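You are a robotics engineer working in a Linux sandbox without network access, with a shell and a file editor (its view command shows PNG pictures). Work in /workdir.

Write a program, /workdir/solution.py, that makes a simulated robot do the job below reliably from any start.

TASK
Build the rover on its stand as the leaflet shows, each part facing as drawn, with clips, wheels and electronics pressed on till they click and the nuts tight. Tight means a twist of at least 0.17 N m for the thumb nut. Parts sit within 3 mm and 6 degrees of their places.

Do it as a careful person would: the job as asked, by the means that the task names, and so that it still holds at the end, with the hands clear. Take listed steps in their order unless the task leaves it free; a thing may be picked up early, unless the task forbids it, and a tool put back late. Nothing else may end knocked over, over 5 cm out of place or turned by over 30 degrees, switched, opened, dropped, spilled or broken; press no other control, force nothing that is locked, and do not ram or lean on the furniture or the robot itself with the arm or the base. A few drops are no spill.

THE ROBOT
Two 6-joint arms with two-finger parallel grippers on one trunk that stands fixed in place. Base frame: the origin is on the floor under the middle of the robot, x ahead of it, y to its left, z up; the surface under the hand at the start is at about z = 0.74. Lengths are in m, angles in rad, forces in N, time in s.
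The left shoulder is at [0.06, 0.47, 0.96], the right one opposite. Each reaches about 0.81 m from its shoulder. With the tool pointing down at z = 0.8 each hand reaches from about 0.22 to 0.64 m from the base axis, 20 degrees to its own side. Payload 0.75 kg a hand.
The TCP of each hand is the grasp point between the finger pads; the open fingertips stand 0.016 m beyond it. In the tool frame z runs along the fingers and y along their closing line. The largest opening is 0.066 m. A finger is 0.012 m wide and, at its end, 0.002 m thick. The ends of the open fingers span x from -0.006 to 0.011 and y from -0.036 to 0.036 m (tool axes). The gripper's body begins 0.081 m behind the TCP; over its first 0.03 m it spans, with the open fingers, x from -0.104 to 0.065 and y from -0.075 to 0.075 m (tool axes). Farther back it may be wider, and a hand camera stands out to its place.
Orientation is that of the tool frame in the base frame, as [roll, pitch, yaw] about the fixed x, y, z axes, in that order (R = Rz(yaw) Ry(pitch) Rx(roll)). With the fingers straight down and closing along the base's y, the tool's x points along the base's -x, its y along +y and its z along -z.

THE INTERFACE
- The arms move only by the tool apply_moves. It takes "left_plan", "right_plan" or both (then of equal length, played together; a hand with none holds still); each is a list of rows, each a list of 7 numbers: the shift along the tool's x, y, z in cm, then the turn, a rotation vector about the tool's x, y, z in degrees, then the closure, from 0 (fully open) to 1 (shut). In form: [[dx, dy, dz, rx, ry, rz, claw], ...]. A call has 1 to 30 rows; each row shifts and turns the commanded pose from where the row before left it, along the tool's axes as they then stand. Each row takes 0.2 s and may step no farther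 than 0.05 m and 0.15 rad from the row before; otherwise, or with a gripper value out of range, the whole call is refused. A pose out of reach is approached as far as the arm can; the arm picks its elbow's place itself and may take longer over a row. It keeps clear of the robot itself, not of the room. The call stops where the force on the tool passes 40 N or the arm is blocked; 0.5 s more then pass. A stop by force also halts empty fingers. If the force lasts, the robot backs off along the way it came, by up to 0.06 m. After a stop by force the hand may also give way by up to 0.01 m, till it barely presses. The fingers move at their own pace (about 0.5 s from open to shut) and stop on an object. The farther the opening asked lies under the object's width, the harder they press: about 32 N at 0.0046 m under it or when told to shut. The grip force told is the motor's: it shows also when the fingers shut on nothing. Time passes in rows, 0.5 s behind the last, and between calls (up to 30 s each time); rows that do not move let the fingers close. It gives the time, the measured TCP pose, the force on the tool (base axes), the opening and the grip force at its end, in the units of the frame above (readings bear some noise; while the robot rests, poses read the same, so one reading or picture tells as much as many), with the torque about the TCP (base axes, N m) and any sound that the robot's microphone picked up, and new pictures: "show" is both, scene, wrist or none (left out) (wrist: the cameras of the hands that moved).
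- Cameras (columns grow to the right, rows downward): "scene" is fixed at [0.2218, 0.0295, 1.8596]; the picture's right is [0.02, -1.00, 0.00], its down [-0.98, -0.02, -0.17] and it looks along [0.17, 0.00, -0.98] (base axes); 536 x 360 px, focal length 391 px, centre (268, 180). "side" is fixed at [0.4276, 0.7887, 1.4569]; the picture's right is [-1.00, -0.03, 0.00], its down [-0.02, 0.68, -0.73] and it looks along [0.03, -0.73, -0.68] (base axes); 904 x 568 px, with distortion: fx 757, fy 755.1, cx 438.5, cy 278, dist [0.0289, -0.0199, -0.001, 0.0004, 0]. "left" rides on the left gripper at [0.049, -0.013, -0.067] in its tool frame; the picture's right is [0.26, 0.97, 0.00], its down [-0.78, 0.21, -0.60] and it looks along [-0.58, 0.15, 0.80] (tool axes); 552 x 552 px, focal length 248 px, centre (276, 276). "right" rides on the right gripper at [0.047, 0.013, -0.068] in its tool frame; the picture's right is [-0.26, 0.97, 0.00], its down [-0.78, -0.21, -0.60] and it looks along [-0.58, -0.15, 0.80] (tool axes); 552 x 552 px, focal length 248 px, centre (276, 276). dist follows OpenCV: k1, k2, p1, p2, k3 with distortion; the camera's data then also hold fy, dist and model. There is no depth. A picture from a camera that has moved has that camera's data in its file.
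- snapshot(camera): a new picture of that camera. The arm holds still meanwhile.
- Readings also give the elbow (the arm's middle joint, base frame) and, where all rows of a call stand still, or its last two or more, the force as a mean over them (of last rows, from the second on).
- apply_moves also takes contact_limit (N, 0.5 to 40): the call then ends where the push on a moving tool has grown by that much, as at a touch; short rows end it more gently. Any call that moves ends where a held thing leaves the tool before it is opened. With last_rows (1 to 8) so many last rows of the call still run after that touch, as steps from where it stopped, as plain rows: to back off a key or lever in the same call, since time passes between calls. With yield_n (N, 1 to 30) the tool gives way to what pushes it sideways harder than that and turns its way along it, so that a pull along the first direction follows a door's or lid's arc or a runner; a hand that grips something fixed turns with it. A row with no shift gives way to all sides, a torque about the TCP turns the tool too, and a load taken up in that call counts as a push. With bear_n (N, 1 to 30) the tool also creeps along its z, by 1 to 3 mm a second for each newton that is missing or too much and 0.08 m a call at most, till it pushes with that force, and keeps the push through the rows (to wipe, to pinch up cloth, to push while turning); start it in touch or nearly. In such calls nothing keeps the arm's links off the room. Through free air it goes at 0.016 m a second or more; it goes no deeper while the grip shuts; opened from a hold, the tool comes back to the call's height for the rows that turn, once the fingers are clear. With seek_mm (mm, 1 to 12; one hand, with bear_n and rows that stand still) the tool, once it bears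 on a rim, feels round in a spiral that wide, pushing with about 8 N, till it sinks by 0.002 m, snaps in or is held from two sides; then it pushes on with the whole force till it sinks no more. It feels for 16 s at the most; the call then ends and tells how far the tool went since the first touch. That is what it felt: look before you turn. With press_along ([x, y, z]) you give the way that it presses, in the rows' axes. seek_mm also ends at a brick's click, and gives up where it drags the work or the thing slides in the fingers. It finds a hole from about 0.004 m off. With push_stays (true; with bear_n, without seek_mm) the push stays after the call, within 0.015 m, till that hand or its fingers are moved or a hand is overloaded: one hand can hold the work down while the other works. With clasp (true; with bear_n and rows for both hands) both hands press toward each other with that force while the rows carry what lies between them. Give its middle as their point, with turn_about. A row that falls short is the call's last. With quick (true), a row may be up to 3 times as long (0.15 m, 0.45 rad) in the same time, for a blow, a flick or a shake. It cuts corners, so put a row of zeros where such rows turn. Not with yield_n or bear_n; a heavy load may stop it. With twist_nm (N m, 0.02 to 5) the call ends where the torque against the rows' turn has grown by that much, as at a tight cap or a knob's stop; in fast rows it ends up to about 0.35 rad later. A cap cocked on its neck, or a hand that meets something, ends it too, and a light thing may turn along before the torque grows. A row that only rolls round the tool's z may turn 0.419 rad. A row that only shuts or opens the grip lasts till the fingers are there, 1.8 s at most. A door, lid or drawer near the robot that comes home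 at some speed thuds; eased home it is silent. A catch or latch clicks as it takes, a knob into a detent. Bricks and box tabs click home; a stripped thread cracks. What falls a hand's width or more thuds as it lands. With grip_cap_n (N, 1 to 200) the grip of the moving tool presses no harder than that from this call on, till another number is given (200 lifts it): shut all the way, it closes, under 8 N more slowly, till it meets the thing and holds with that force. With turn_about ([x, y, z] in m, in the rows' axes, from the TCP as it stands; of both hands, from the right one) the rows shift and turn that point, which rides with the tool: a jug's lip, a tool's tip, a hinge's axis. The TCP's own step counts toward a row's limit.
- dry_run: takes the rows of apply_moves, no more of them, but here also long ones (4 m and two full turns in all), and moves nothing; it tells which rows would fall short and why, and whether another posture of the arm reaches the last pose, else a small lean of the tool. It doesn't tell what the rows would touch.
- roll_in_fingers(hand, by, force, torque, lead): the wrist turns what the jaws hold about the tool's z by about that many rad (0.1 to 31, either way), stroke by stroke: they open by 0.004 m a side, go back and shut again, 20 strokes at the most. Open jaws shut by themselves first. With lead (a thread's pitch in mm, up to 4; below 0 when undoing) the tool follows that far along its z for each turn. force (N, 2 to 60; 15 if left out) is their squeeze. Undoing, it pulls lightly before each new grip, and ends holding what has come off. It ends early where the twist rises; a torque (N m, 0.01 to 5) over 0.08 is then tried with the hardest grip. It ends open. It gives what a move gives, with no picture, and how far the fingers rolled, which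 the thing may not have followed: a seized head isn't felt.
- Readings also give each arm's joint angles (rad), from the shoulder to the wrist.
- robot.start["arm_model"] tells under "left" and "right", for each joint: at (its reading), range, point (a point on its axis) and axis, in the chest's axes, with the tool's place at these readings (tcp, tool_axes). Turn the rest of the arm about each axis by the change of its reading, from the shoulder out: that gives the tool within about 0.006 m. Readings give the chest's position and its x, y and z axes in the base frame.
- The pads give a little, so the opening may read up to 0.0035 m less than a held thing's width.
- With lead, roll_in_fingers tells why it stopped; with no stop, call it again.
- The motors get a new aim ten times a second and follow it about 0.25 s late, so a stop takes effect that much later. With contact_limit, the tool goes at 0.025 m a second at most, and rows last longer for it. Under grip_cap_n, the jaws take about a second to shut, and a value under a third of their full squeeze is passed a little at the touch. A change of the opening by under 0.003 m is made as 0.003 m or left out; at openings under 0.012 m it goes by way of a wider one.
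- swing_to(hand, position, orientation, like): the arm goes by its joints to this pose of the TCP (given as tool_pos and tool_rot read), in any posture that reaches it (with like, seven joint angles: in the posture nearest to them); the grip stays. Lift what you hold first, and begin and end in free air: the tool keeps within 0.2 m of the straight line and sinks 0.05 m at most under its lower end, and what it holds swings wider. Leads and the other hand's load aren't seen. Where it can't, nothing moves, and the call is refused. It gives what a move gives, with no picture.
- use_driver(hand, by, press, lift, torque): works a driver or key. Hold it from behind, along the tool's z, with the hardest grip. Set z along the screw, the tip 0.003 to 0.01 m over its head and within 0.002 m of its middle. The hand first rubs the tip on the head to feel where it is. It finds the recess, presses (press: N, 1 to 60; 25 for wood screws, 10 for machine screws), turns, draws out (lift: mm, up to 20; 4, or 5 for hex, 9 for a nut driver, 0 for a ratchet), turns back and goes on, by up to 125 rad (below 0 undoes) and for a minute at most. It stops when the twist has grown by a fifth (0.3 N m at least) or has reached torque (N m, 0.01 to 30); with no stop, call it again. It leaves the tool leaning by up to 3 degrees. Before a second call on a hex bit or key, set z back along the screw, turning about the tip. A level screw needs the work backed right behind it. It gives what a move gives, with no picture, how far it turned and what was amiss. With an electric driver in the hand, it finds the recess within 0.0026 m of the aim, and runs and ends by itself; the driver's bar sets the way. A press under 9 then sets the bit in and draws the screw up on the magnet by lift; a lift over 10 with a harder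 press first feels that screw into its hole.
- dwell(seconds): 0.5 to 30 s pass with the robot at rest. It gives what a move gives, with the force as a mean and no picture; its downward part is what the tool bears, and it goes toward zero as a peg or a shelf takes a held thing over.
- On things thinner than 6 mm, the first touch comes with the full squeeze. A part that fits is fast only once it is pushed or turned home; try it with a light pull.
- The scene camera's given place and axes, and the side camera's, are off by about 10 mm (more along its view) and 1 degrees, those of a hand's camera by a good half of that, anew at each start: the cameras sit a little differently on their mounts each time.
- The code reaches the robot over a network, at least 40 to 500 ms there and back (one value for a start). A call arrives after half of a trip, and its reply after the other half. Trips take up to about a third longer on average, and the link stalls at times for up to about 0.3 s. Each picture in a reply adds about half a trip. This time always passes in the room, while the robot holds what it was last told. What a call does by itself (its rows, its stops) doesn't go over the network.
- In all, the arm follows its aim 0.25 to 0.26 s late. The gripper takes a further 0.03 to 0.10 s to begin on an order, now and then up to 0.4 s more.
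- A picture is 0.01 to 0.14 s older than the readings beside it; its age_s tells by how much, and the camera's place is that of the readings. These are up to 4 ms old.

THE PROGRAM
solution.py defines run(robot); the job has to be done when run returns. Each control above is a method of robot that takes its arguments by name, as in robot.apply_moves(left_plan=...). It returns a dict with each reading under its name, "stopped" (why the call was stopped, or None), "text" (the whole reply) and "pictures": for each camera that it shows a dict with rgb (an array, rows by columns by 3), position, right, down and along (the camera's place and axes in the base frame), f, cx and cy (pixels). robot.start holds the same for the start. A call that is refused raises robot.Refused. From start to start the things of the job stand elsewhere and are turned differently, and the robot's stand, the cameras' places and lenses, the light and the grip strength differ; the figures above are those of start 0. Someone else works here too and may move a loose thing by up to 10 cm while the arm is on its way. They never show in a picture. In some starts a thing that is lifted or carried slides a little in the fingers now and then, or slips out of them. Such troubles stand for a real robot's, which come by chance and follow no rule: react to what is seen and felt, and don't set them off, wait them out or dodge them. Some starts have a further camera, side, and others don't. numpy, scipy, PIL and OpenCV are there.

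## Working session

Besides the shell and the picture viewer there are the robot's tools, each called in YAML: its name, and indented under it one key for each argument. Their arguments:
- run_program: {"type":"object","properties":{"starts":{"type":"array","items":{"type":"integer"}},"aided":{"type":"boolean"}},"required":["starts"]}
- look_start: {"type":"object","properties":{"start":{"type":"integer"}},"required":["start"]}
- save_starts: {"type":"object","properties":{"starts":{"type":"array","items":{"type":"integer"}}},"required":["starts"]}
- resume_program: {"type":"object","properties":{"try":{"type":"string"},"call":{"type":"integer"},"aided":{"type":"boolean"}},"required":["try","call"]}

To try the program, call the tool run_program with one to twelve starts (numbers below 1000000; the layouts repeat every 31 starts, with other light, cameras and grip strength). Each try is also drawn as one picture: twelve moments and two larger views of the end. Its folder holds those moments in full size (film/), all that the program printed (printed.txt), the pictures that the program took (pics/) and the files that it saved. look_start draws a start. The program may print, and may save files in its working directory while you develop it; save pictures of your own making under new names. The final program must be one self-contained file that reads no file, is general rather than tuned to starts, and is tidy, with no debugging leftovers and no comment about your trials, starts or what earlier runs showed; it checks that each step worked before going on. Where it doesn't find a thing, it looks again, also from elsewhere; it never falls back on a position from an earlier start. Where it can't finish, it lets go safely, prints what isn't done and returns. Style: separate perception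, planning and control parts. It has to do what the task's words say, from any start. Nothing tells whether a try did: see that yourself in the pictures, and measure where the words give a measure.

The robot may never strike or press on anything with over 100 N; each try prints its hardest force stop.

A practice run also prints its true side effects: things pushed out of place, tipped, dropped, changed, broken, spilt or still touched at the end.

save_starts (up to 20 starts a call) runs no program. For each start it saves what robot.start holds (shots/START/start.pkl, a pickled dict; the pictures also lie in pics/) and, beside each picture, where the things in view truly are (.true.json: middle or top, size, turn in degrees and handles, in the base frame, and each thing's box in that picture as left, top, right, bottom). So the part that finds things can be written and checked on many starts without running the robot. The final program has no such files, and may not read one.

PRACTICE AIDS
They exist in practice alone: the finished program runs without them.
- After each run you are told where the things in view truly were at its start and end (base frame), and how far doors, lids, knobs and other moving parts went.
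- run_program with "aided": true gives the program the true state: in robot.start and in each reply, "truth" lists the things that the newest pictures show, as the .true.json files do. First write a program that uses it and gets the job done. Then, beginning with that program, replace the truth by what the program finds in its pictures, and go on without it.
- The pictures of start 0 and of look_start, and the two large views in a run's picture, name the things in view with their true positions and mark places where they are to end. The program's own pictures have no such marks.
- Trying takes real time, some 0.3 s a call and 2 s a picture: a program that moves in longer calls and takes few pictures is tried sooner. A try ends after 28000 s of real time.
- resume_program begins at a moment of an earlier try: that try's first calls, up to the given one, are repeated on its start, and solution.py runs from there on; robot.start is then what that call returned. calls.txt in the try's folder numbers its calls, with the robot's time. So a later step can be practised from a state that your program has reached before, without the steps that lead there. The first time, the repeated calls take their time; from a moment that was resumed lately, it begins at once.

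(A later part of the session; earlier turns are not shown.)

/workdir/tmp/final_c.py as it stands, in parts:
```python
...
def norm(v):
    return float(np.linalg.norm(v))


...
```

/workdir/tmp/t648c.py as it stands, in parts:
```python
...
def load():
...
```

run_program:
  starts: [657,658,659,660,661,662,663,664,665,666]

```text
start 657: the program ran to its end; ended at 3087 s after 1273 calls; force stops 0; side effects: none; picture: runs/061_start657/film.png
truly, at the start (base frame, m): rover chassis middle [0.518, 0.239, 0.784], turned -93.0 degrees; upper deck middle [0.703, -0.262, 0.756], turned 148.0 degrees; rover battery middle [0.299, 0.078, 0.75], turned 69.0 degrees; rover motor middle [0.363, 0.196, 0.751], turned -8.0 degrees; rover motor middle [0.287, -0.027, 0.751], turned 154.0 degrees; tall spacer middle [0.396, 0.305, 0.761], turned 89.0 degrees; tall spacer middle [0.282, 0.513, 0.761], turned -33.0 degrees; tall spacer middle [0.628, 0.128, 0.761], turned 128.0 degrees; tall spacer middle [0.501, 0.36, 0.761], turned -167.0 degrees; rover wheel middle [0.295, 0.379, 0.776], turned 179.0 degrees; motor clip middle [0.371, 0.107, 0.748], turned 121.0 degrees; rover wheel middle [0.337, -0.216, 0.776], turned -15.0 degrees; motor clip middle [0.334, 0.299, 0.748], turned 51.0 degrees; thumb nut middle [0.408, -0.17, 0.746], turned -114.0 degrees; thumb nut middle [0.633, -0.098, 0.746], turned -43.0 degrees; thumb nut middle [0.518, -0.221, 0.746], turned -85.0 degrees
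truly, at the end (base frame, m): rover chassis middle [0.474, 0.1, 0.804], turned -90.0 degrees; upper deck middle [0.474, 0.1, 0.842], turned -90.0 degrees; rover battery middle [0.437, 0.1, 0.794], turned 90.0 degrees; rover motor middle [0.5, 0.148, 0.795], turned 90.0 degrees; rover motor middle [0.5, 0.053, 0.795], turned 90.0 degrees; tall spacer middle [0.548, 0.057, 0.805], turned -147.0 degrees; tall spacer middle [0.548, 0.144, 0.805], turned 70.0 degrees; tall spacer middle [0.403, 0.062, 0.805], turned 104.0 degrees; tall spacer middle [0.403, 0.139, 0.805], turned 158.0 degrees; rover wheel middle [0.524, 0.168, 0.795], turned 143.0 degrees; motor clip middle [0.497, 0.139, 0.802], turned 91.0 degrees; rover wheel middle [0.523, 0.032, 0.794], turned 170.0 degrees; motor clip middle [0.497, 0.061, 0.802], turned 91.0 degrees; thumb nut middle [0.403, 0.063, 0.836], turned 65.0 degrees; thumb nut middle [0.403, 0.139, 0.836], turned -21.0 degrees; thumb nut middle [0.548, 0.143, 0.836], turned 116.0 degrees
Trouble: the sensor is not where it was
The rover is built.

start 658: the program ran to its end; ended at 2855 s after 1261 calls; force stops 0; side effects: none; picture: runs/061_start658/film.png
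truly, at the start (base frame, m): rover chassis middle [0.484, 0.18, 0.784], turned -96.0 degrees; upper deck middle [0.591, -0.398, 0.756], turned -177.0 degrees; rover battery middle [0.317, 0.233, 0.75], turned 49.0 degrees; rover motor middle [0.303, 0.107, 0.751], turned 14.0 degrees; rover motor middle [0.296, 0.017, 0.751], turned -169.0 degrees; tall spacer middle [0.602, 0.074, 0.761], turned -145.0 degrees; tall spacer middle [0.365, 0.17, 0.761], turned 146.0 degrees; tall spacer middle [0.646, 0.321, 0.761], turned 48.0 degrees; tall spacer middle [0.37, 0.296, 0.761], turned -29.0 degrees; rover wheel middle [0.304, 0.347, 0.776], turned 169.0 degrees; motor clip middle [0.613, -0.03, 0.748], turned 74.0 degrees; rover wheel middle [0.34, -0.378, 0.776], turned 28.0 degrees; motor clip middle [0.391, 0.069, 0.748], turned 94.0 degrees; thumb nut middle [0.61, 0.034, 0.746], turned 27.0 degrees; thumb nut middle [0.579, -0.117, 0.746], turned 136.0 degrees; thumb nut middle [0.603, -0.227, 0.746], turned 148.0 degrees
truly, at the end (base frame, m): rover chassis middle [0.475, 0.0, 0.804], turned -90.0 degrees; upper deck middle [0.475, 0.001, 0.842], turned -90.0 degrees; rover battery middle [0.438, 0.0, 0.794], turned -91.0 degrees; rover motor middle [0.501, 0.047, 0.795], turned 90.0 degrees; rover motor middle [0.501, -0.048, 0.795], turned 89.0 degrees; tall spacer middle [0.548, -0.044, 0.805], turned 34.0 degrees; tall spacer middle [0.403, -0.037, 0.805], turned -64.0 degrees; tall spacer middle [0.549, 0.043, 0.805], turned -26.0 degrees; tall spacer middle [0.404, 0.039, 0.805], turned 128.0 degrees; rover wheel middle [0.525, 0.068, 0.795], turned 177.0 degrees; motor clip middle [0.497, -0.039, 0.802], turned 89.0 degrees; rover wheel middle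 [0.524, -0.068, 0.795], turned 4.0 degrees; motor clip middle [0.498, 0.038, 0.802], turned 90.0 degrees; thumb nut middle [0.549, 0.042, 0.836], turned -42.0 degrees; thumb nut middle [0.404, 0.039, 0.836], turned 112.0 degrees; thumb nut middle [0.548, -0.044, 0.836], turned 172.0 degrees
Trouble: the clip is not where it was
The rover is built.

start 659: the program ran to its end; ended at 3123 s after 1151 calls; force stops 0; side effects: none; picture: runs/061_start659/film.png
truly, at the start (base frame, m): rover chassis middle [0.394, 0.203, 0.784], turned -80.0 degrees; upper deck middle [0.619, -0.414, 0.756], turned 132.0 degrees; rover battery middle [0.382, -0.075, 0.75], turned -38.0 degrees; rover motor middle [0.245, 0.124, 0.751], turned 28.0 degrees; rover motor middle [0.347, -0.177, 0.751], turned 166.0 degrees; tall spacer middle [0.364, 0.093, 0.761], turned -21.0 degrees; tall spacer middle [0.627, 0.364, 0.746], turned -67.0 degrees; tall spacer middle [0.531, 0.103, 0.761], turned -122.0 degrees; tall spacer middle [0.338, 0.317, 0.761], turned -4.0 degrees; rover wheel middle [0.3, 0.377, 0.776], turned -180.0 degrees; motor clip middle [0.221, 0.221, 0.748], turned 165.0 degrees; rover wheel middle [0.328, -0.252, 0.776], turned 1.0 degrees; motor clip middle [0.561, -0.125, 0.748], turned 154.0 degrees; thumb nut middle [0.273, -0.428, 0.746], turned -106.0 degrees; thumb nut middle [0.463, -0.461, 0.746], turned -82.0 degrees; thumb nut middle [0.54, -0.021, 0.746], turned -137.0 degrees
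truly, at the end (base frame, m): rover chassis middle [0.424, 0.001, 0.804], turned -91.0 degrees; upper deck middle [0.424, 0.001, 0.842], turned -91.0 degrees; rover battery middle [0.387, 0.001, 0.794], turned -91.0 degrees; rover motor middle [0.451, 0.048, 0.795], turned 89.0 degrees; rover motor middle [0.45, -0.048, 0.795], turned 88.0 degrees; tall spacer middle [0.497, -0.043, 0.805], turned -17.0 degrees; tall spacer middle [0.354, 0.04, 0.805], turned 170.0 degrees; tall spacer middle [0.352, -0.036, 0.805], turned -93.0 degrees; tall spacer middle [0.499, 0.042, 0.805], turned 151.0 degrees; rover wheel middle [0.475, 0.068, 0.795], turned 172.0 degrees; motor clip middle [0.448, 0.039, 0.802], turned 89.0 degrees; rover wheel middle [0.473, -0.068, 0.794], turned 45.0 degrees; motor clip middle [0.446, -0.039, 0.802], turned 89.0 degrees; thumb nut middle [0.352, -0.036, 0.836], turned -111.0 degrees; thumb nut middle [0.497, -0.044, 0.836], turned 100.0 degrees; thumb nut middle [0.353, 0.04, 0.836], turned -166.0 degrees
Trouble: the open fingers meet something
The rover is built.

start 660: the program ran to its end; ended at 3301 s after 1468 calls; force stops 0; side effects: none; picture: runs/061_start660/film.png
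truly, at the start (base frame, m): rover chassis middle [0.591, 0.179, 0.784], turned -83.0 degrees; upper deck middle [0.534, -0.162, 0.768], turned 76.0 degrees; rover battery middle [0.489, 0.439, 0.75], turned 88.0 degrees; rover motor middle [0.406, 0.12, 0.751], turned 27.0 degrees; rover motor middle [0.37, -0.072, 0.751], turned 149.0 degrees; tall spacer middle [0.427, 0.278, 0.761], turned -73.0 degrees; tall spacer middle [0.358, 0.179, 0.761], turned 38.0 degrees; tall spacer middle [0.644, 0.277, 0.761], turned 25.0 degrees; tall spacer middle [0.332, 0.095, 0.761], turned -70.0 degrees; rover wheel middle [0.391, 0.344, 0.776], turned 165.0 degrees; motor clip middle [0.379, 0.029, 0.748], turned -160.0 degrees; rover wheel middle [0.375, -0.346, 0.776], turned -6.0 degrees; motor clip middle [0.386, 0.273, 0.748], turned -175.0 degrees; thumb nut middle [0.317, -0.157, 0.746], turned -111.0 degrees; thumb nut middle [0.753, -0.36, 0.746], turned 126.0 degrees; thumb nut middle [0.638, -0.302, 0.746], turned -61.0 degrees
truly, at the end (base frame, m): rover chassis middle [0.525, 0.001, 0.804], turned -91.0 degrees; upper deck middle [0.525, 0.001, 0.842], turned -91.0 degrees; rover motor middle [0.551, 0.048, 0.795], turned 90.0 degrees; rover motor middle [0.55, -0.047, 0.795], turned 89.0 degrees; tall spacer middle [0.599, 0.042, 0.805], turned 80.0 degrees; tall spacer middle [0.454, 0.04, 0.805], turned -18.0 degrees; tall spacer middle [0.598, -0.044, 0.805], turned -101.0 degrees; rover wheel middle [0.575, 0.068, 0.795], turned 177.0 degrees; motor clip middle [0.548, 0.039, 0.802], turned 90.0 degrees; rover wheel middle [0.573, -0.068, 0.795], turned 2.0 degrees; thumb nut middle [0.599, 0.043, 0.836], turned -119.0 degrees; thumb nut middle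 [0.598, -0.043, 0.836], turned 153.0 degrees; thumb nut middle [0.453, -0.036, 0.836], turned -55.0 degrees; thumb nut middle [0.454, 0.04, 0.836], turned 110.0 degrees; control board middle [0.57, 0.0, 0.841], turned -91.0 degrees; signal beacon middle [0.488, 0.001, 0.849], turned -167.0 degrees
Trouble: the open fingers meet something
Trouble: the open fingers meet something
The rover is built.

start 661: the program ran to its end; ended at 3417 s after 1324 calls; force stops 0; side effects: none; picture: runs/061_start661/film.png
truly, at the start (base frame, m): rover chassis middle [0.381, 0.156, 0.784], turned -84.0 degrees; upper deck middle [0.587, -0.46, 0.768], turned -152.0 degrees; rover battery middle [0.4, 0.425, 0.75], turned -151.0 degrees; rover motor middle [0.266, 0.041, 0.751], turned -11.0 degrees; rover motor middle [0.298, -0.168, 0.751], turned 128.0 degrees; tall spacer middle [0.322, -0.096, 0.761], turned 107.0 degrees; tall spacer middle [0.516, 0.36, 0.761], turned -128.0 degrees; tall spacer middle [0.226, 0.227, 0.761], turned -141.0 degrees; tall spacer middle [0.255, 0.33, 0.761], turned 105.0 degrees; rover wheel middle [0.325, 0.338, 0.776], turned 163.0 degrees; motor clip middle [0.359, 0.016, 0.748], turned 167.0 degrees; rover wheel middle [0.345, -0.266, 0.776], turned 19.0 degrees; motor clip middle [0.466, 0.045, 0.748], turned 30.0 degrees; thumb nut middle [0.536, -0.489, 0.746], turned 129.0 degrees; thumb nut middle [0.37, -0.144, 0.746], turned 75.0 degrees; thumb nut middle [0.565, -0.307, 0.746], turned 122.0 degrees
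truly, at the end (base frame, m): rover chassis middle [0.425, -0.05, 0.804], turned -91.0 degrees; upper deck middle [0.425, -0.05, 0.842], turned -91.0 degrees; rover battery middle [0.388, -0.05, 0.794], turned -91.0 degrees; rover motor middle [0.452, -0.003, 0.795], turned 89.0 degrees; tall spacer middle [0.498, -0.094, 0.805], turned 130.0 degrees; tall spacer middle [0.499, -0.008, 0.805], turned 8.0 degrees; tall spacer middle [0.353, -0.087, 0.805], turned 26.0 degrees; tall spacer middle [0.354, -0.01, 0.805], turned -84.0 degrees; rover wheel middle [0.476, 0.017, 0.795], turned 177.0 degrees; motor clip middle [0.448, -0.012, 0.802], turned 89.0 degrees; rover wheel middle [0.473, -0.118, 0.795], turned 3.0 degrees; motor clip middle [0.447, -0.089, 0.802], turned 89.0 degrees; thumb nut middle [0.498, -0.094, 0.836], turned -179.0 degrees; thumb nut middle [0.354, -0.011, 0.836], turned -166.0 degrees; thumb nut middle [0.499, -0.008, 0.836], turned -46.0 degrees; thumb nut middle [0.353, -0.087, 0.836], turned 118.0 degrees
The rover is built.

start 662: the program ran to its end; ended at 3059 s after 1319 calls; force stops 0; side effects: none; picture: runs/061_start662/film.png
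truly, at the start (base frame, m): rover chassis middle [0.481, 0.099, 0.784], turned -88.0 degrees; upper deck middle [0.43, -0.149, 0.766], turned 89.0 degrees; rover battery middle [0.27, 0.152, 0.75], turned -80.0 degrees; rover motor middle [0.24, 0.072, 0.751], turned 19.0 degrees; rover motor middle [0.25, -0.115, 0.751], turned 161.0 degrees; tall spacer middle [0.334, 0.07, 0.761], turned 178.0 degrees; tall spacer middle [0.492, 0.387, 0.761], turned 147.0 degrees; tall spacer middle [0.318, 0.001, 0.761], turned -122.0 degrees; tall spacer middle [0.226, 0.338, 0.761], turned 163.0 degrees; rover wheel middle [0.291, 0.322, 0.776], turned -172.0 degrees; motor clip middle [0.269, -0.346, 0.748], turned 75.0 degrees; rover wheel middle [0.281, -0.431, 0.776], turned -29.0 degrees; motor clip middle [0.245, 0.239, 0.748], turned -21.0 degrees; thumb nut middle [0.62, -0.452, 0.746], turned 151.0 degrees; thumb nut middle [0.482, -0.511, 0.746], turned -125.0 degrees; thumb nut middle [0.556, -0.114, 0.746], turned 169.0 degrees
truly, at the end (base frame, m): rover chassis middle [0.425, -0.05, 0.804], turned -90.0 degrees; upper deck middle [0.425, -0.051, 0.842], turned -90.0 degrees; rover battery middle [0.387, -0.05, 0.794], turned 89.0 degrees; rover motor middle [0.45, -0.003, 0.795], turned 89.0 degrees; rover motor middle [0.451, -0.098, 0.795], turned 89.0 degrees; tall spacer middle [0.353, -0.088, 0.805], turned -23.0 degrees; tall spacer middle [0.498, -0.094, 0.805], turned -4.0 degrees; tall spacer middle [0.354, -0.012, 0.805], turned -7.0 degrees; rover wheel middle [0.474, 0.017, 0.794], turned 175.0 degrees; motor clip middle [0.447, -0.011, 0.802], turned 89.0 degrees; rover wheel middle [0.474, -0.118, 0.795], turned 11.0 degrees; motor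 clip middle [0.447, -0.089, 0.802], turned 89.0 degrees; thumb nut middle [0.498, -0.094, 0.836], turned -146.0 degrees; thumb nut middle [0.498, -0.008, 0.836], turned -1.0 degrees; thumb nut middle [0.353, -0.012, 0.836], turned 6.0 degrees; thumb nut middle [0.353, -0.088, 0.836], turned -138.0 degrees
The rover is built.

start 663: the program ran to its end; ended at 3043 s after 1354 calls; force stops 0; side effects: none; picture: runs/061_start663/film.png
truly, at the start (base frame, m): rover chassis middle [0.475, 0.268, 0.784], turned -87.0 degrees; upper deck middle [0.642, -0.305, 0.756], turned -79.0 degrees; rover battery middle [0.631, 0.359, 0.75], turned -11.0 degrees; rover motor middle [0.299, 0.028, 0.751], turned 3.0 degrees; rover motor middle [0.304, -0.053, 0.751], turned 162.0 degrees; tall spacer middle [0.367, 0.098, 0.761], turned 48.0 degrees; tall spacer middle [0.411, 0.457, 0.746], turned -125.0 degrees; tall spacer middle [0.343, 0.475, 0.761], turned -43.0 degrees; tall spacer middle [0.361, 0.33, 0.761], turned 162.0 degrees; rover wheel middle [0.288, 0.403, 0.776], turned 173.0 degrees; motor clip middle [0.448, 0.156, 0.748], turned -98.0 degrees; rover wheel middle [0.362, -0.289, 0.776], turned -3.0 degrees; motor clip middle [0.383, 0.01, 0.748], turned -29.0 degrees; thumb nut middle [0.639, -0.183, 0.746], turned -20.0 degrees; thumb nut middle [0.399, -0.108, 0.746], turned -136.0 degrees; thumb nut middle [0.511, -0.453, 0.746], turned -109.0 degrees
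truly, at the end (base frame, m): rover chassis middle [0.474, 0.05, 0.804], turned -90.0 degrees; upper deck middle [0.475, 0.051, 0.842], turned -90.0 degrees; rover battery middle [0.437, 0.05, 0.794], turned 89.0 degrees; rover motor middle [0.501, 0.098, 0.795], turned 90.0 degrees; rover motor middle [0.5, 0.002, 0.795], turned 89.0 degrees; tall spacer middle [0.547, 0.007, 0.805], turned 57.0 degrees; tall spacer middle [0.403, 0.089, 0.805], turned -29.0 degrees; tall spacer middle [0.548, 0.093, 0.805], turned 83.0 degrees; tall spacer middle [0.403, 0.013, 0.805], turned -6.0 degrees; rover wheel middle [0.524, 0.118, 0.795], turned 173.0 degrees; motor clip middle [0.497, 0.011, 0.802], turned 90.0 degrees; rover wheel middle [0.523, -0.018, 0.794], turned 3.0 degrees; motor clip middle [0.497, 0.089, 0.802], turned 90.0 degrees; thumb nut middle [0.403, 0.089, 0.836], turned -11.0 degrees; thumb nut middle [0.548, 0.093, 0.836], turned -162.0 degrees; thumb nut middle [0.548, 0.007, 0.836], turned 62.0 degrees
Trouble: the arm was stopped on its way
The rover is built.

start 664: the program ran to its end; ended at 3225 s after 1293 calls; force stops 0; side effects: none; picture: runs/061_start664/film.png
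truly, at the start (base frame, m): rover chassis middle [0.432, 0.17, 0.784], turned -88.0 degrees; upper deck middle [0.616, -0.402, 0.756], turned -55.0 degrees; rover battery middle [0.553, 0.328, 0.75], turned -126.0 degrees; rover motor middle [0.301, -0.067, 0.751], turned 47.0 degrees; rover motor middle [0.324, -0.14, 0.751], turned 155.0 degrees; tall spacer middle [0.509, 0.251, 0.761], turned -163.0 degrees; tall spacer middle [0.287, 0.149, 0.761], turned -105.0 degrees; tall spacer middle [0.355, 0.086, 0.761], turned -132.0 degrees; tall spacer middle [0.225, 0.068, 0.761], turned -114.0 degrees; rover wheel middle [0.25, 0.223, 0.776], turned -168.0 degrees; motor clip middle [0.344, -0.198, 0.748], turned -58.0 degrees; rover wheel middle [0.309, -0.395, 0.776], turned -10.0 degrees; motor clip middle [0.332, 0.042, 0.748], turned 70.0 degrees; thumb nut middle [0.32, -0.305, 0.746], turned -6.0 degrees; thumb nut middle [0.462, -0.162, 0.746], turned -37.0 degrees; thumb nut middle [0.29, -0.497, 0.746], turned 169.0 degrees
truly, at the end (base frame, m): rover chassis middle [0.424, -0.05, 0.804], turned -91.0 degrees; upper deck middle [0.424, -0.05, 0.842], turned -91.0 degrees; rover battery middle [0.387, -0.048, 0.794], turned -91.0 degrees; rover motor middle [0.45, -0.002, 0.795], turned 90.0 degrees; rover motor middle [0.449, -0.097, 0.795], turned 89.0 degrees; tall spacer middle [0.498, -0.008, 0.805], turned -64.0 degrees; tall spacer middle [0.352, -0.086, 0.805], turned 68.0 degrees; tall spacer middle [0.497, -0.094, 0.805], turned -111.0 degrees; tall spacer middle [0.353, -0.01, 0.805], turned 73.0 degrees; rover wheel middle [0.474, 0.018, 0.795], turned 175.0 degrees; motor clip middle [0.446, -0.088, 0.802], turned 89.0 degrees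; rover wheel middle [0.472, -0.118, 0.795], turned 1.0 degrees; motor clip middle [0.447, -0.011, 0.802], turned 89.0 degrees; thumb nut middle [0.353, -0.01, 0.836], turned -23.0 degrees; thumb nut middle [0.352, -0.086, 0.836], turned -72.0 degrees; thumb nut middle [0.497, -0.094, 0.836], turned 100.0 degrees
The rover is built.

start 665: the program ran to its end; ended at 2703 s after 1141 calls; force stops 0; side effects: none; picture: runs/061_start665/film.png
truly, at the start (base frame, m): rover chassis middle [0.424, 0.156, 0.784], turned -84.0 degrees; upper deck middle [0.423, -0.256, 0.768], turned -103.0 degrees; rover battery middle [0.549, -0.057, 0.75], turned 106.0 degrees; rover motor middle [0.276, 0.041, 0.751], turned 4.0 degrees; rover motor middle [0.299, -0.112, 0.751], turned 163.0 degrees; tall spacer middle [0.299, 0.266, 0.761], turned 26.0 degrees; tall spacer middle [0.527, 0.275, 0.761], turned 155.0 degrees; tall spacer middle [0.402, 0.067, 0.761], turned 107.0 degrees; tall spacer middle [0.516, 0.363, 0.761], turned 46.0 degrees; rover wheel middle [0.233, 0.282, 0.776], turned 170.0 degrees; motor clip middle [0.571, 0.077, 0.748], turned -41.0 degrees; rover wheel middle [0.264, -0.292, 0.776], turned -8.0 degrees; motor clip middle [0.503, -0.146, 0.748], turned 150.0 degrees; thumb nut middle [0.423, -0.129, 0.746], turned -146.0 degrees; thumb nut middle [0.533, -0.378, 0.746], turned 13.0 degrees; thumb nut middle [0.594, -0.352, 0.746], turned -84.0 degrees
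truly, at the end (base frame, m): rover chassis middle [0.424, -0.05, 0.804], turned -90.0 degrees; upper deck middle [0.425, -0.05, 0.842], turned -90.0 degrees; rover battery middle [0.387, -0.05, 0.794], turned 90.0 degrees; rover motor middle [0.451, -0.003, 0.795], turned 90.0 degrees; rover motor middle [0.45, -0.098, 0.795], turned 89.0 degrees; tall spacer middle [0.498, -0.093, 0.805], turned 75.0 degrees; tall spacer middle [0.498, -0.008, 0.805], turned 179.0 degrees; rover wheel middle [0.474, 0.017, 0.795], turned 176.0 degrees; motor clip middle [0.446, -0.089, 0.802], turned 89.0 degrees; rover wheel middle [0.473, -0.119, 0.794], turned 59.0 degrees; motor clip middle [0.447, -0.012, 0.802], turned 90.0 degrees; thumb nut middle [0.498, -0.008, 0.836], turned 45.0 degrees; thumb nut middle [0.497, -0.094, 0.836], turned -150.0 degrees; thumb nut middle [0.353, -0.012, 0.836], turned -43.0 degrees; thumb nut middle [0.352, -0.088, 0.836], turned -121.0 degrees; control board middle [0.469, -0.05, 0.841], turned -90.0 degrees
Trouble: the wheel is not where it was
The rover is built.

start 666: the program ran to its end; ended at 3148 s after 1212 calls; force stops 0; side effects: none; picture: runs/061_start666/film.png
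truly, at the start (base frame, m): rover chassis middle [0.451, 0.219, 0.784], turned -91.0 degrees; upper deck middle [0.581, -0.305, 0.756], turned 119.0 degrees; rover battery middle [0.537, 0.394, 0.75], turned 57.0 degrees; rover motor middle [0.253, 0.086, 0.751], turned -4.0 degrees; rover motor middle [0.302, -0.023, 0.751], turned -164.0 degrees; tall spacer middle [0.319, 0.12, 0.761], turned -69.0 degrees; tall spacer middle [0.325, 0.423, 0.761], turned 12.0 degrees; tall spacer middle [0.519, -0.002, 0.761], turned -92.0 degrees; tall spacer middle [0.4, 0.131, 0.761], turned 104.0 degrees; rover wheel middle [0.238, 0.389, 0.776], turned -161.0 degrees; motor clip middle [0.244, 0.328, 0.748], turned -92.0 degrees; rover wheel middle [0.245, -0.28, 0.776], turned -20.0 degrees; motor clip middle [0.395, -0.038, 0.748], turned -101.0 degrees; thumb nut middle [0.327, -0.217, 0.746], turned 37.0 degrees; thumb nut middle [0.596, -0.087, 0.746], turned -45.0 degrees; thumb nut middle [0.328, -0.358, 0.746], turned -6.0 degrees
truly, at the end (base frame, m): rover chassis middle [0.425, 0.05, 0.804], turned -91.0 degrees; upper deck middle [0.425, 0.051, 0.842], turned -91.0 degrees; rover battery middle [0.387, 0.051, 0.794], turned -91.0 degrees; rover motor middle [0.451, 0.098, 0.795], turned 90.0 degrees; rover motor middle [0.45, 0.002, 0.795], turned 89.0 degrees; tall spacer middle [0.499, 0.093, 0.805], turned 147.0 degrees; tall spacer middle [0.354, 0.09, 0.805], turned 94.0 degrees; tall spacer middle [0.353, 0.013, 0.805], turned 142.0 degrees; rover wheel middle [0.475, 0.118, 0.794], turned 176.0 degrees; motor clip middle [0.447, 0.011, 0.802], turned 90.0 degrees; rover wheel middle [0.473, -0.018, 0.794], turned 5.0 degrees; motor clip middle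 [0.448, 0.089, 0.802], turned 90.0 degrees; thumb nut middle [0.354, 0.089, 0.836], turned -129.0 degrees; thumb nut middle [0.499, 0.092, 0.836], turned -80.0 degrees; thumb nut middle [0.498, 0.006, 0.836], turned -175.0 degrees; thumb nut middle [0.353, 0.013, 0.836], turned -72.0 degrees
Trouble: the arm was stopped
The rover is built.
```

```bash
cd /workdir; cmp solution.py tmp/final_c.py && echo same; python3 - <<'E'
import cv2,glob,json,numpy as np
tiles=[]
for s in range(657,667):
    fs=sorted([f for f in glob.glob(f'runs/061_start{s}/pics/*.png') if 'left' in f or 'right' in f],key=lambda f:int(f.split('/')[-1].split('_')[0]))
    im=cv2.imread(fs[-1]); im=cv2.resize(im[0:460,46:506],(360,360),interpolation=cv2.INTER_AREA)
    cv2.putText(im,f'{s}',(5,20),0,0.7,(0,255,255),2); tiles.append(im)
# views of 657's right wheel from its outer side
c=[]
for f in glob.glob('runs/061_start657/pics/*t.json'):
    d=json.load(open(f)); n=int(f.split('/')[-1].split('_')[0]); v=np.array([.523,.032,.794])-d['position']
    if n>500 and v@d['along']>0:
        u=276+248*(v@d['right'])/(v@d['along']); w=276+248*(v@d['down'])/(v@d['along'])
        if 80<u<470 and 60<w<230 and np.linalg.norm(v)<.3: c.append((v[1]/np.linalg.norm(v),f,u,w))
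c.sort(reverse=True)
for k in (0,5):
    _,f,u,w=c[k]; im=cv2.getRectSubPix(cv2.imread(f[:-4]+'png'),(200,200),(u,w)); im=cv2.resize(im,(360,360)); cv2.putText(im,'657 right wheel',(5,20),0,0.7,(0,255,255),2); tiles.append(im)
cv2.imwrite('tmp/end61.png',np.vstack([np.hstack(tiles[i:i+4]) for i in (0,4,8)]))
E
for s in 663 666; do echo $s; awk 'NR>1{d=$2-p; if(d>7) printf "%s:%.0f(+%.0f) ",$1,$2,d} {p=$2}' runs/061_start$s/calls.txt | cut -c1-900; echo; grep -n swing_to runs/061_start$s/calls.txt | tr '\n' ';' | cut -c1-500; echo; done
```

```text
same
663
5:14(+9) 11:49(+10) 43:176(+34) 77:265(+9) 1063:2336(+9) 1070:2356(+7) 1084:2395(+8) 1135:2496(+7) 1142:2517(+8) 1149:2537(+7) 1156:2558(+8) 1163:2580(+9) 1184:2640(+9) 1198:2681(+9) 

1:1 1.9 s swing_to;2:2 4.3 s swing_to;492:492 1156.8 s swing_to;725:725 1644.2 s swing_to;983:983 2126.6 s swing_to;1108:1108 2427.8 s swing_to;1228:1228 2736.8 s swing_to;

666
5:16(+10) 11:50(+10) 14:67(+7) 43:180(+28) 106:344(+7) 416:1071(+7) 464:1184(+7) 520:1322(+7) 755:1913(+8) 761:1934(+8) 767:1954(+7) 805:2075(+7) 848:2169(+7) 984:2538(+8) 990:2559(+7) 1035:2701(+8) 1042:2722(+7) 1049:2745(+8) 1162:3012(+7) 1184:3075(+7) 1198:3113(+7) 

1:1 2.6 s swing_to;2:2 5.1 s swing_to;695:695 1758.4 s swing_to;836:836 2131.7 s swing_to;948:948 2442.3 s swing_to;1072:1072 2789.5 s swing_to;1104:1104 2852.5 s swing_to;
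```

View /workdir/tmp/end61.png

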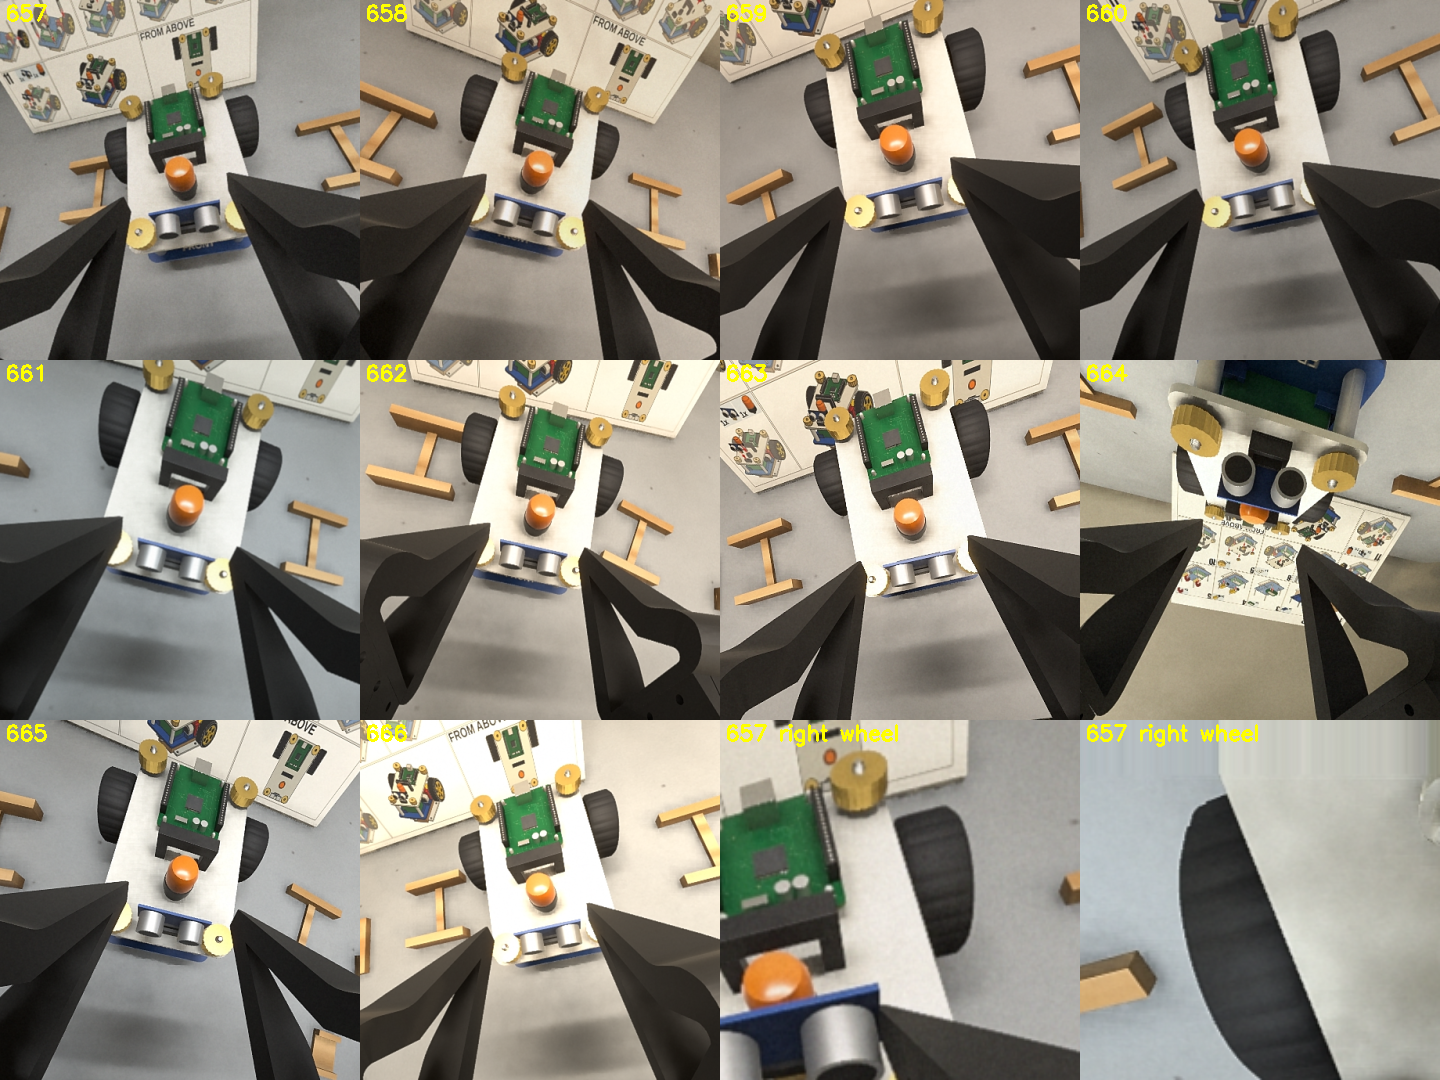

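```bash
cd /workdir; python3 - <<'E'
import cv2,glob,json,numpy as np
tiles=[]
def lab(im,t):
    im=cv2.resize(im,(260,260),interpolation=cv2.INTER_AREA); cv2.putText(im,t,(5,18),0,0.55,(0,255,255),2); return im
c=[]
for f in glob.glob('runs/061_start657/pics/*t.json'):
    d=json.load(open(f)); n=int(f.split('/')[-1].split('_')[0]); v=np.array([.523,.019,.794])-d['position']
    if n>420 and v@d['along']>0:
        u=276+248*(v@d['right'])/(v@d['along']); w=276+248*(v@d['down'])/(v@d['along'])
        if 20<u<532 and 20<w<532 and np.linalg.norm(v)<.5 and v[1]/np.linalg.norm(v)>.3: c.append((n,f,u,w))
c.sort(); print(len(c),[x[0] for x in c])
for n,f,u,w in [c[i] for i in np.linspace(0,len(c)-1,6).astype(int)]:
    tiles.append(lab(cv2.getRectSubPix(cv2.imread(f[:-4]+'png'),(180,180),(u,w)),f'657 {n}'))
for s,call in ((663,492),(666,1104)):
    calls=len(open(f'runs/061_start{s}/calls.txt').readlines())
    fs=sorted([(int(f.split('/')[-1].split('_')[0]),f) for f in glob.glob(f'runs/061_start{s}/pics/*t.png')])
    off=fs[-1][0]-calls+2; print(s,off)
    near=[x for x in fs if call+off-26<=x[0]<=call+off+14]
    for n,f in (near+near[-1:]*12)[:12]: tiles.append(lab(cv2.imread(f),f'{s} {n}'))
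cv2.imwrite('tmp/chk61.png',np.vstack([np.hstack(tiles[i:i+6]) for i in range(0,30,6)]))
E
```

```text
8 [1282, 1283, 1287, 1288, 1313, 1316, 1317, 1318]
663 70
666 74
```

View /workdir/tmp/chk61.png

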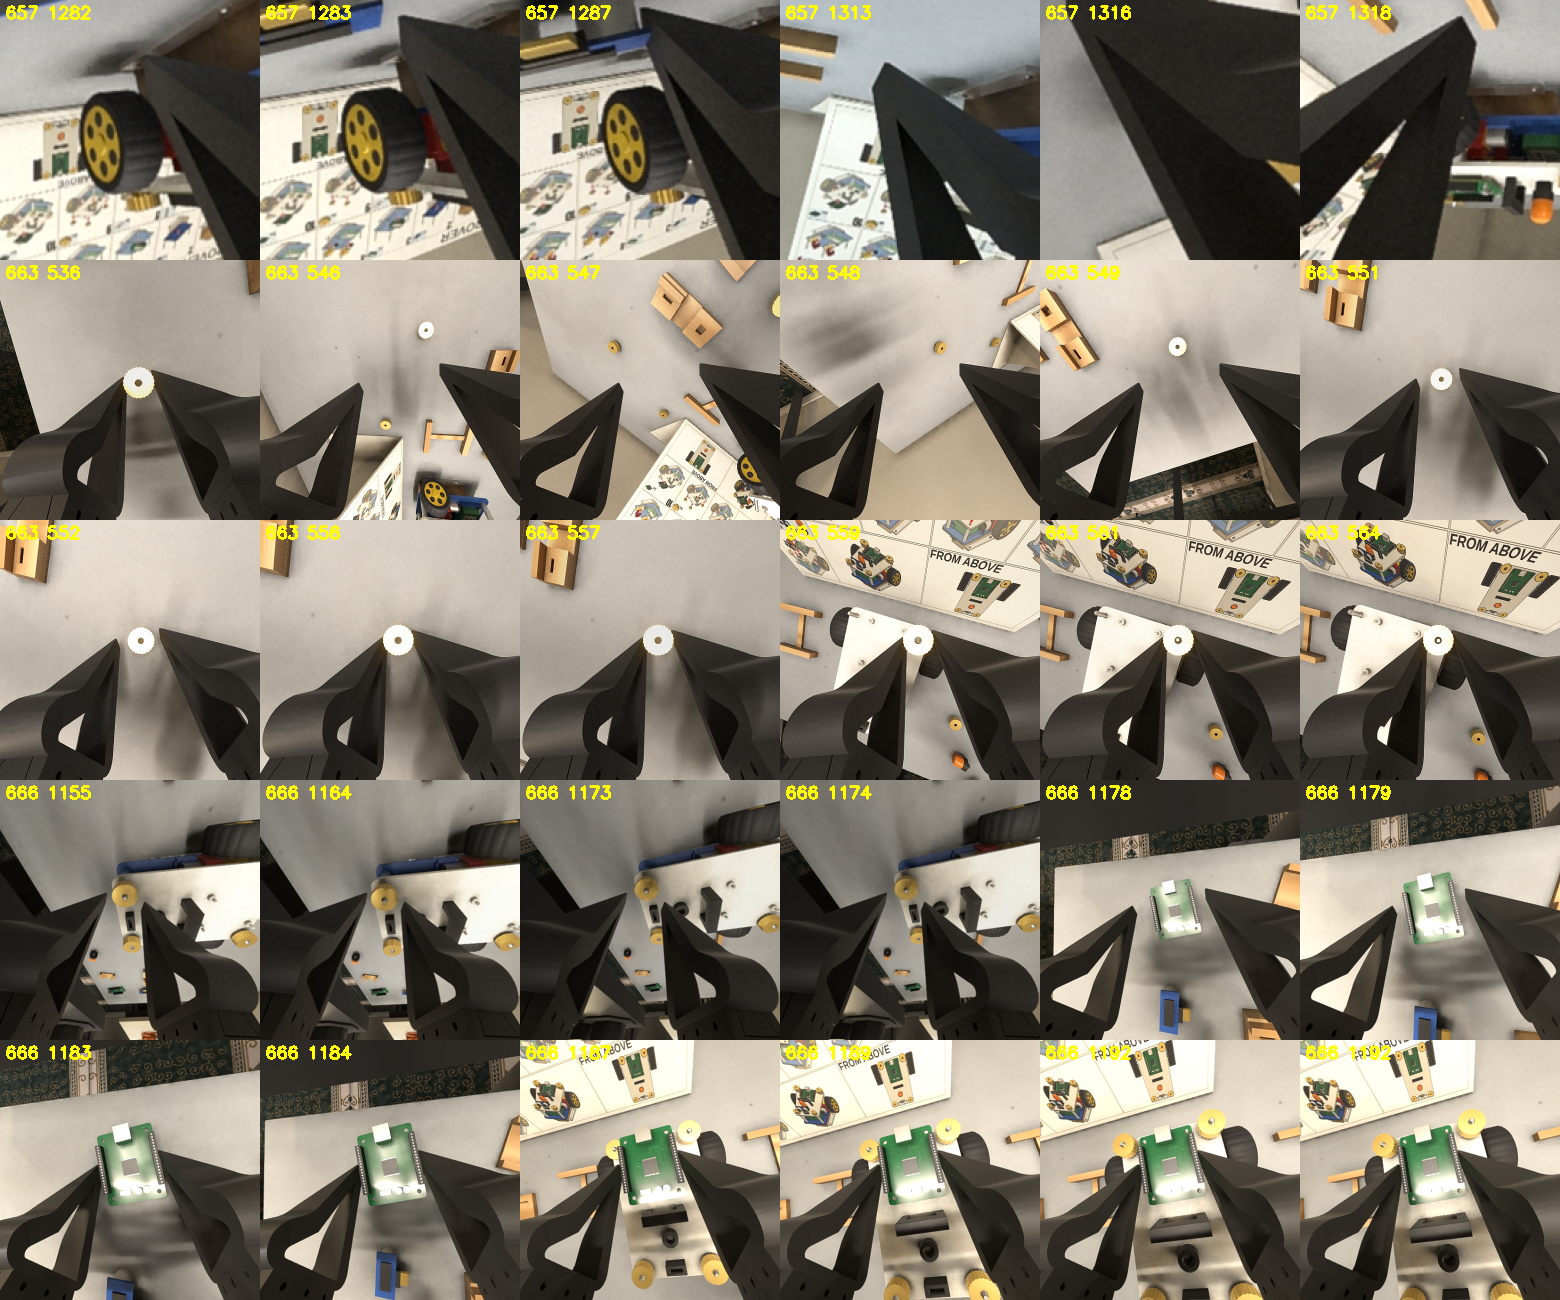

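```bash
cd /workdir; cmp solution.py runs/061_start666/solution.py && echo "solution.py is the file that ran"; grep -n "wind(\|TIGHT\|twist_nm" solution.py | cut -c1-170
```

```text
solution.py is the file that ran
225:FREE_TWIST, SEATED_TWIST, TIGHT_TWISTS = 0.1, 0.15, (0.3, 0.19)
2244:    def wind(self, poses, twist_nm):
2246:        if self.follow(self.line(poses, 4.0, 0.15), twist_nm=twist_nm):
2890:            twist_nm = np.interp(nut.turned - THREAD_TURN, (0, 4), TIGHT_TWISTS) if firm else SEATED_TWIST
2891:            stalled = arm.wind(pose((height - 1) * EZ) @ nut.T @ stroke[first + 1:], float(twist_nm))
```

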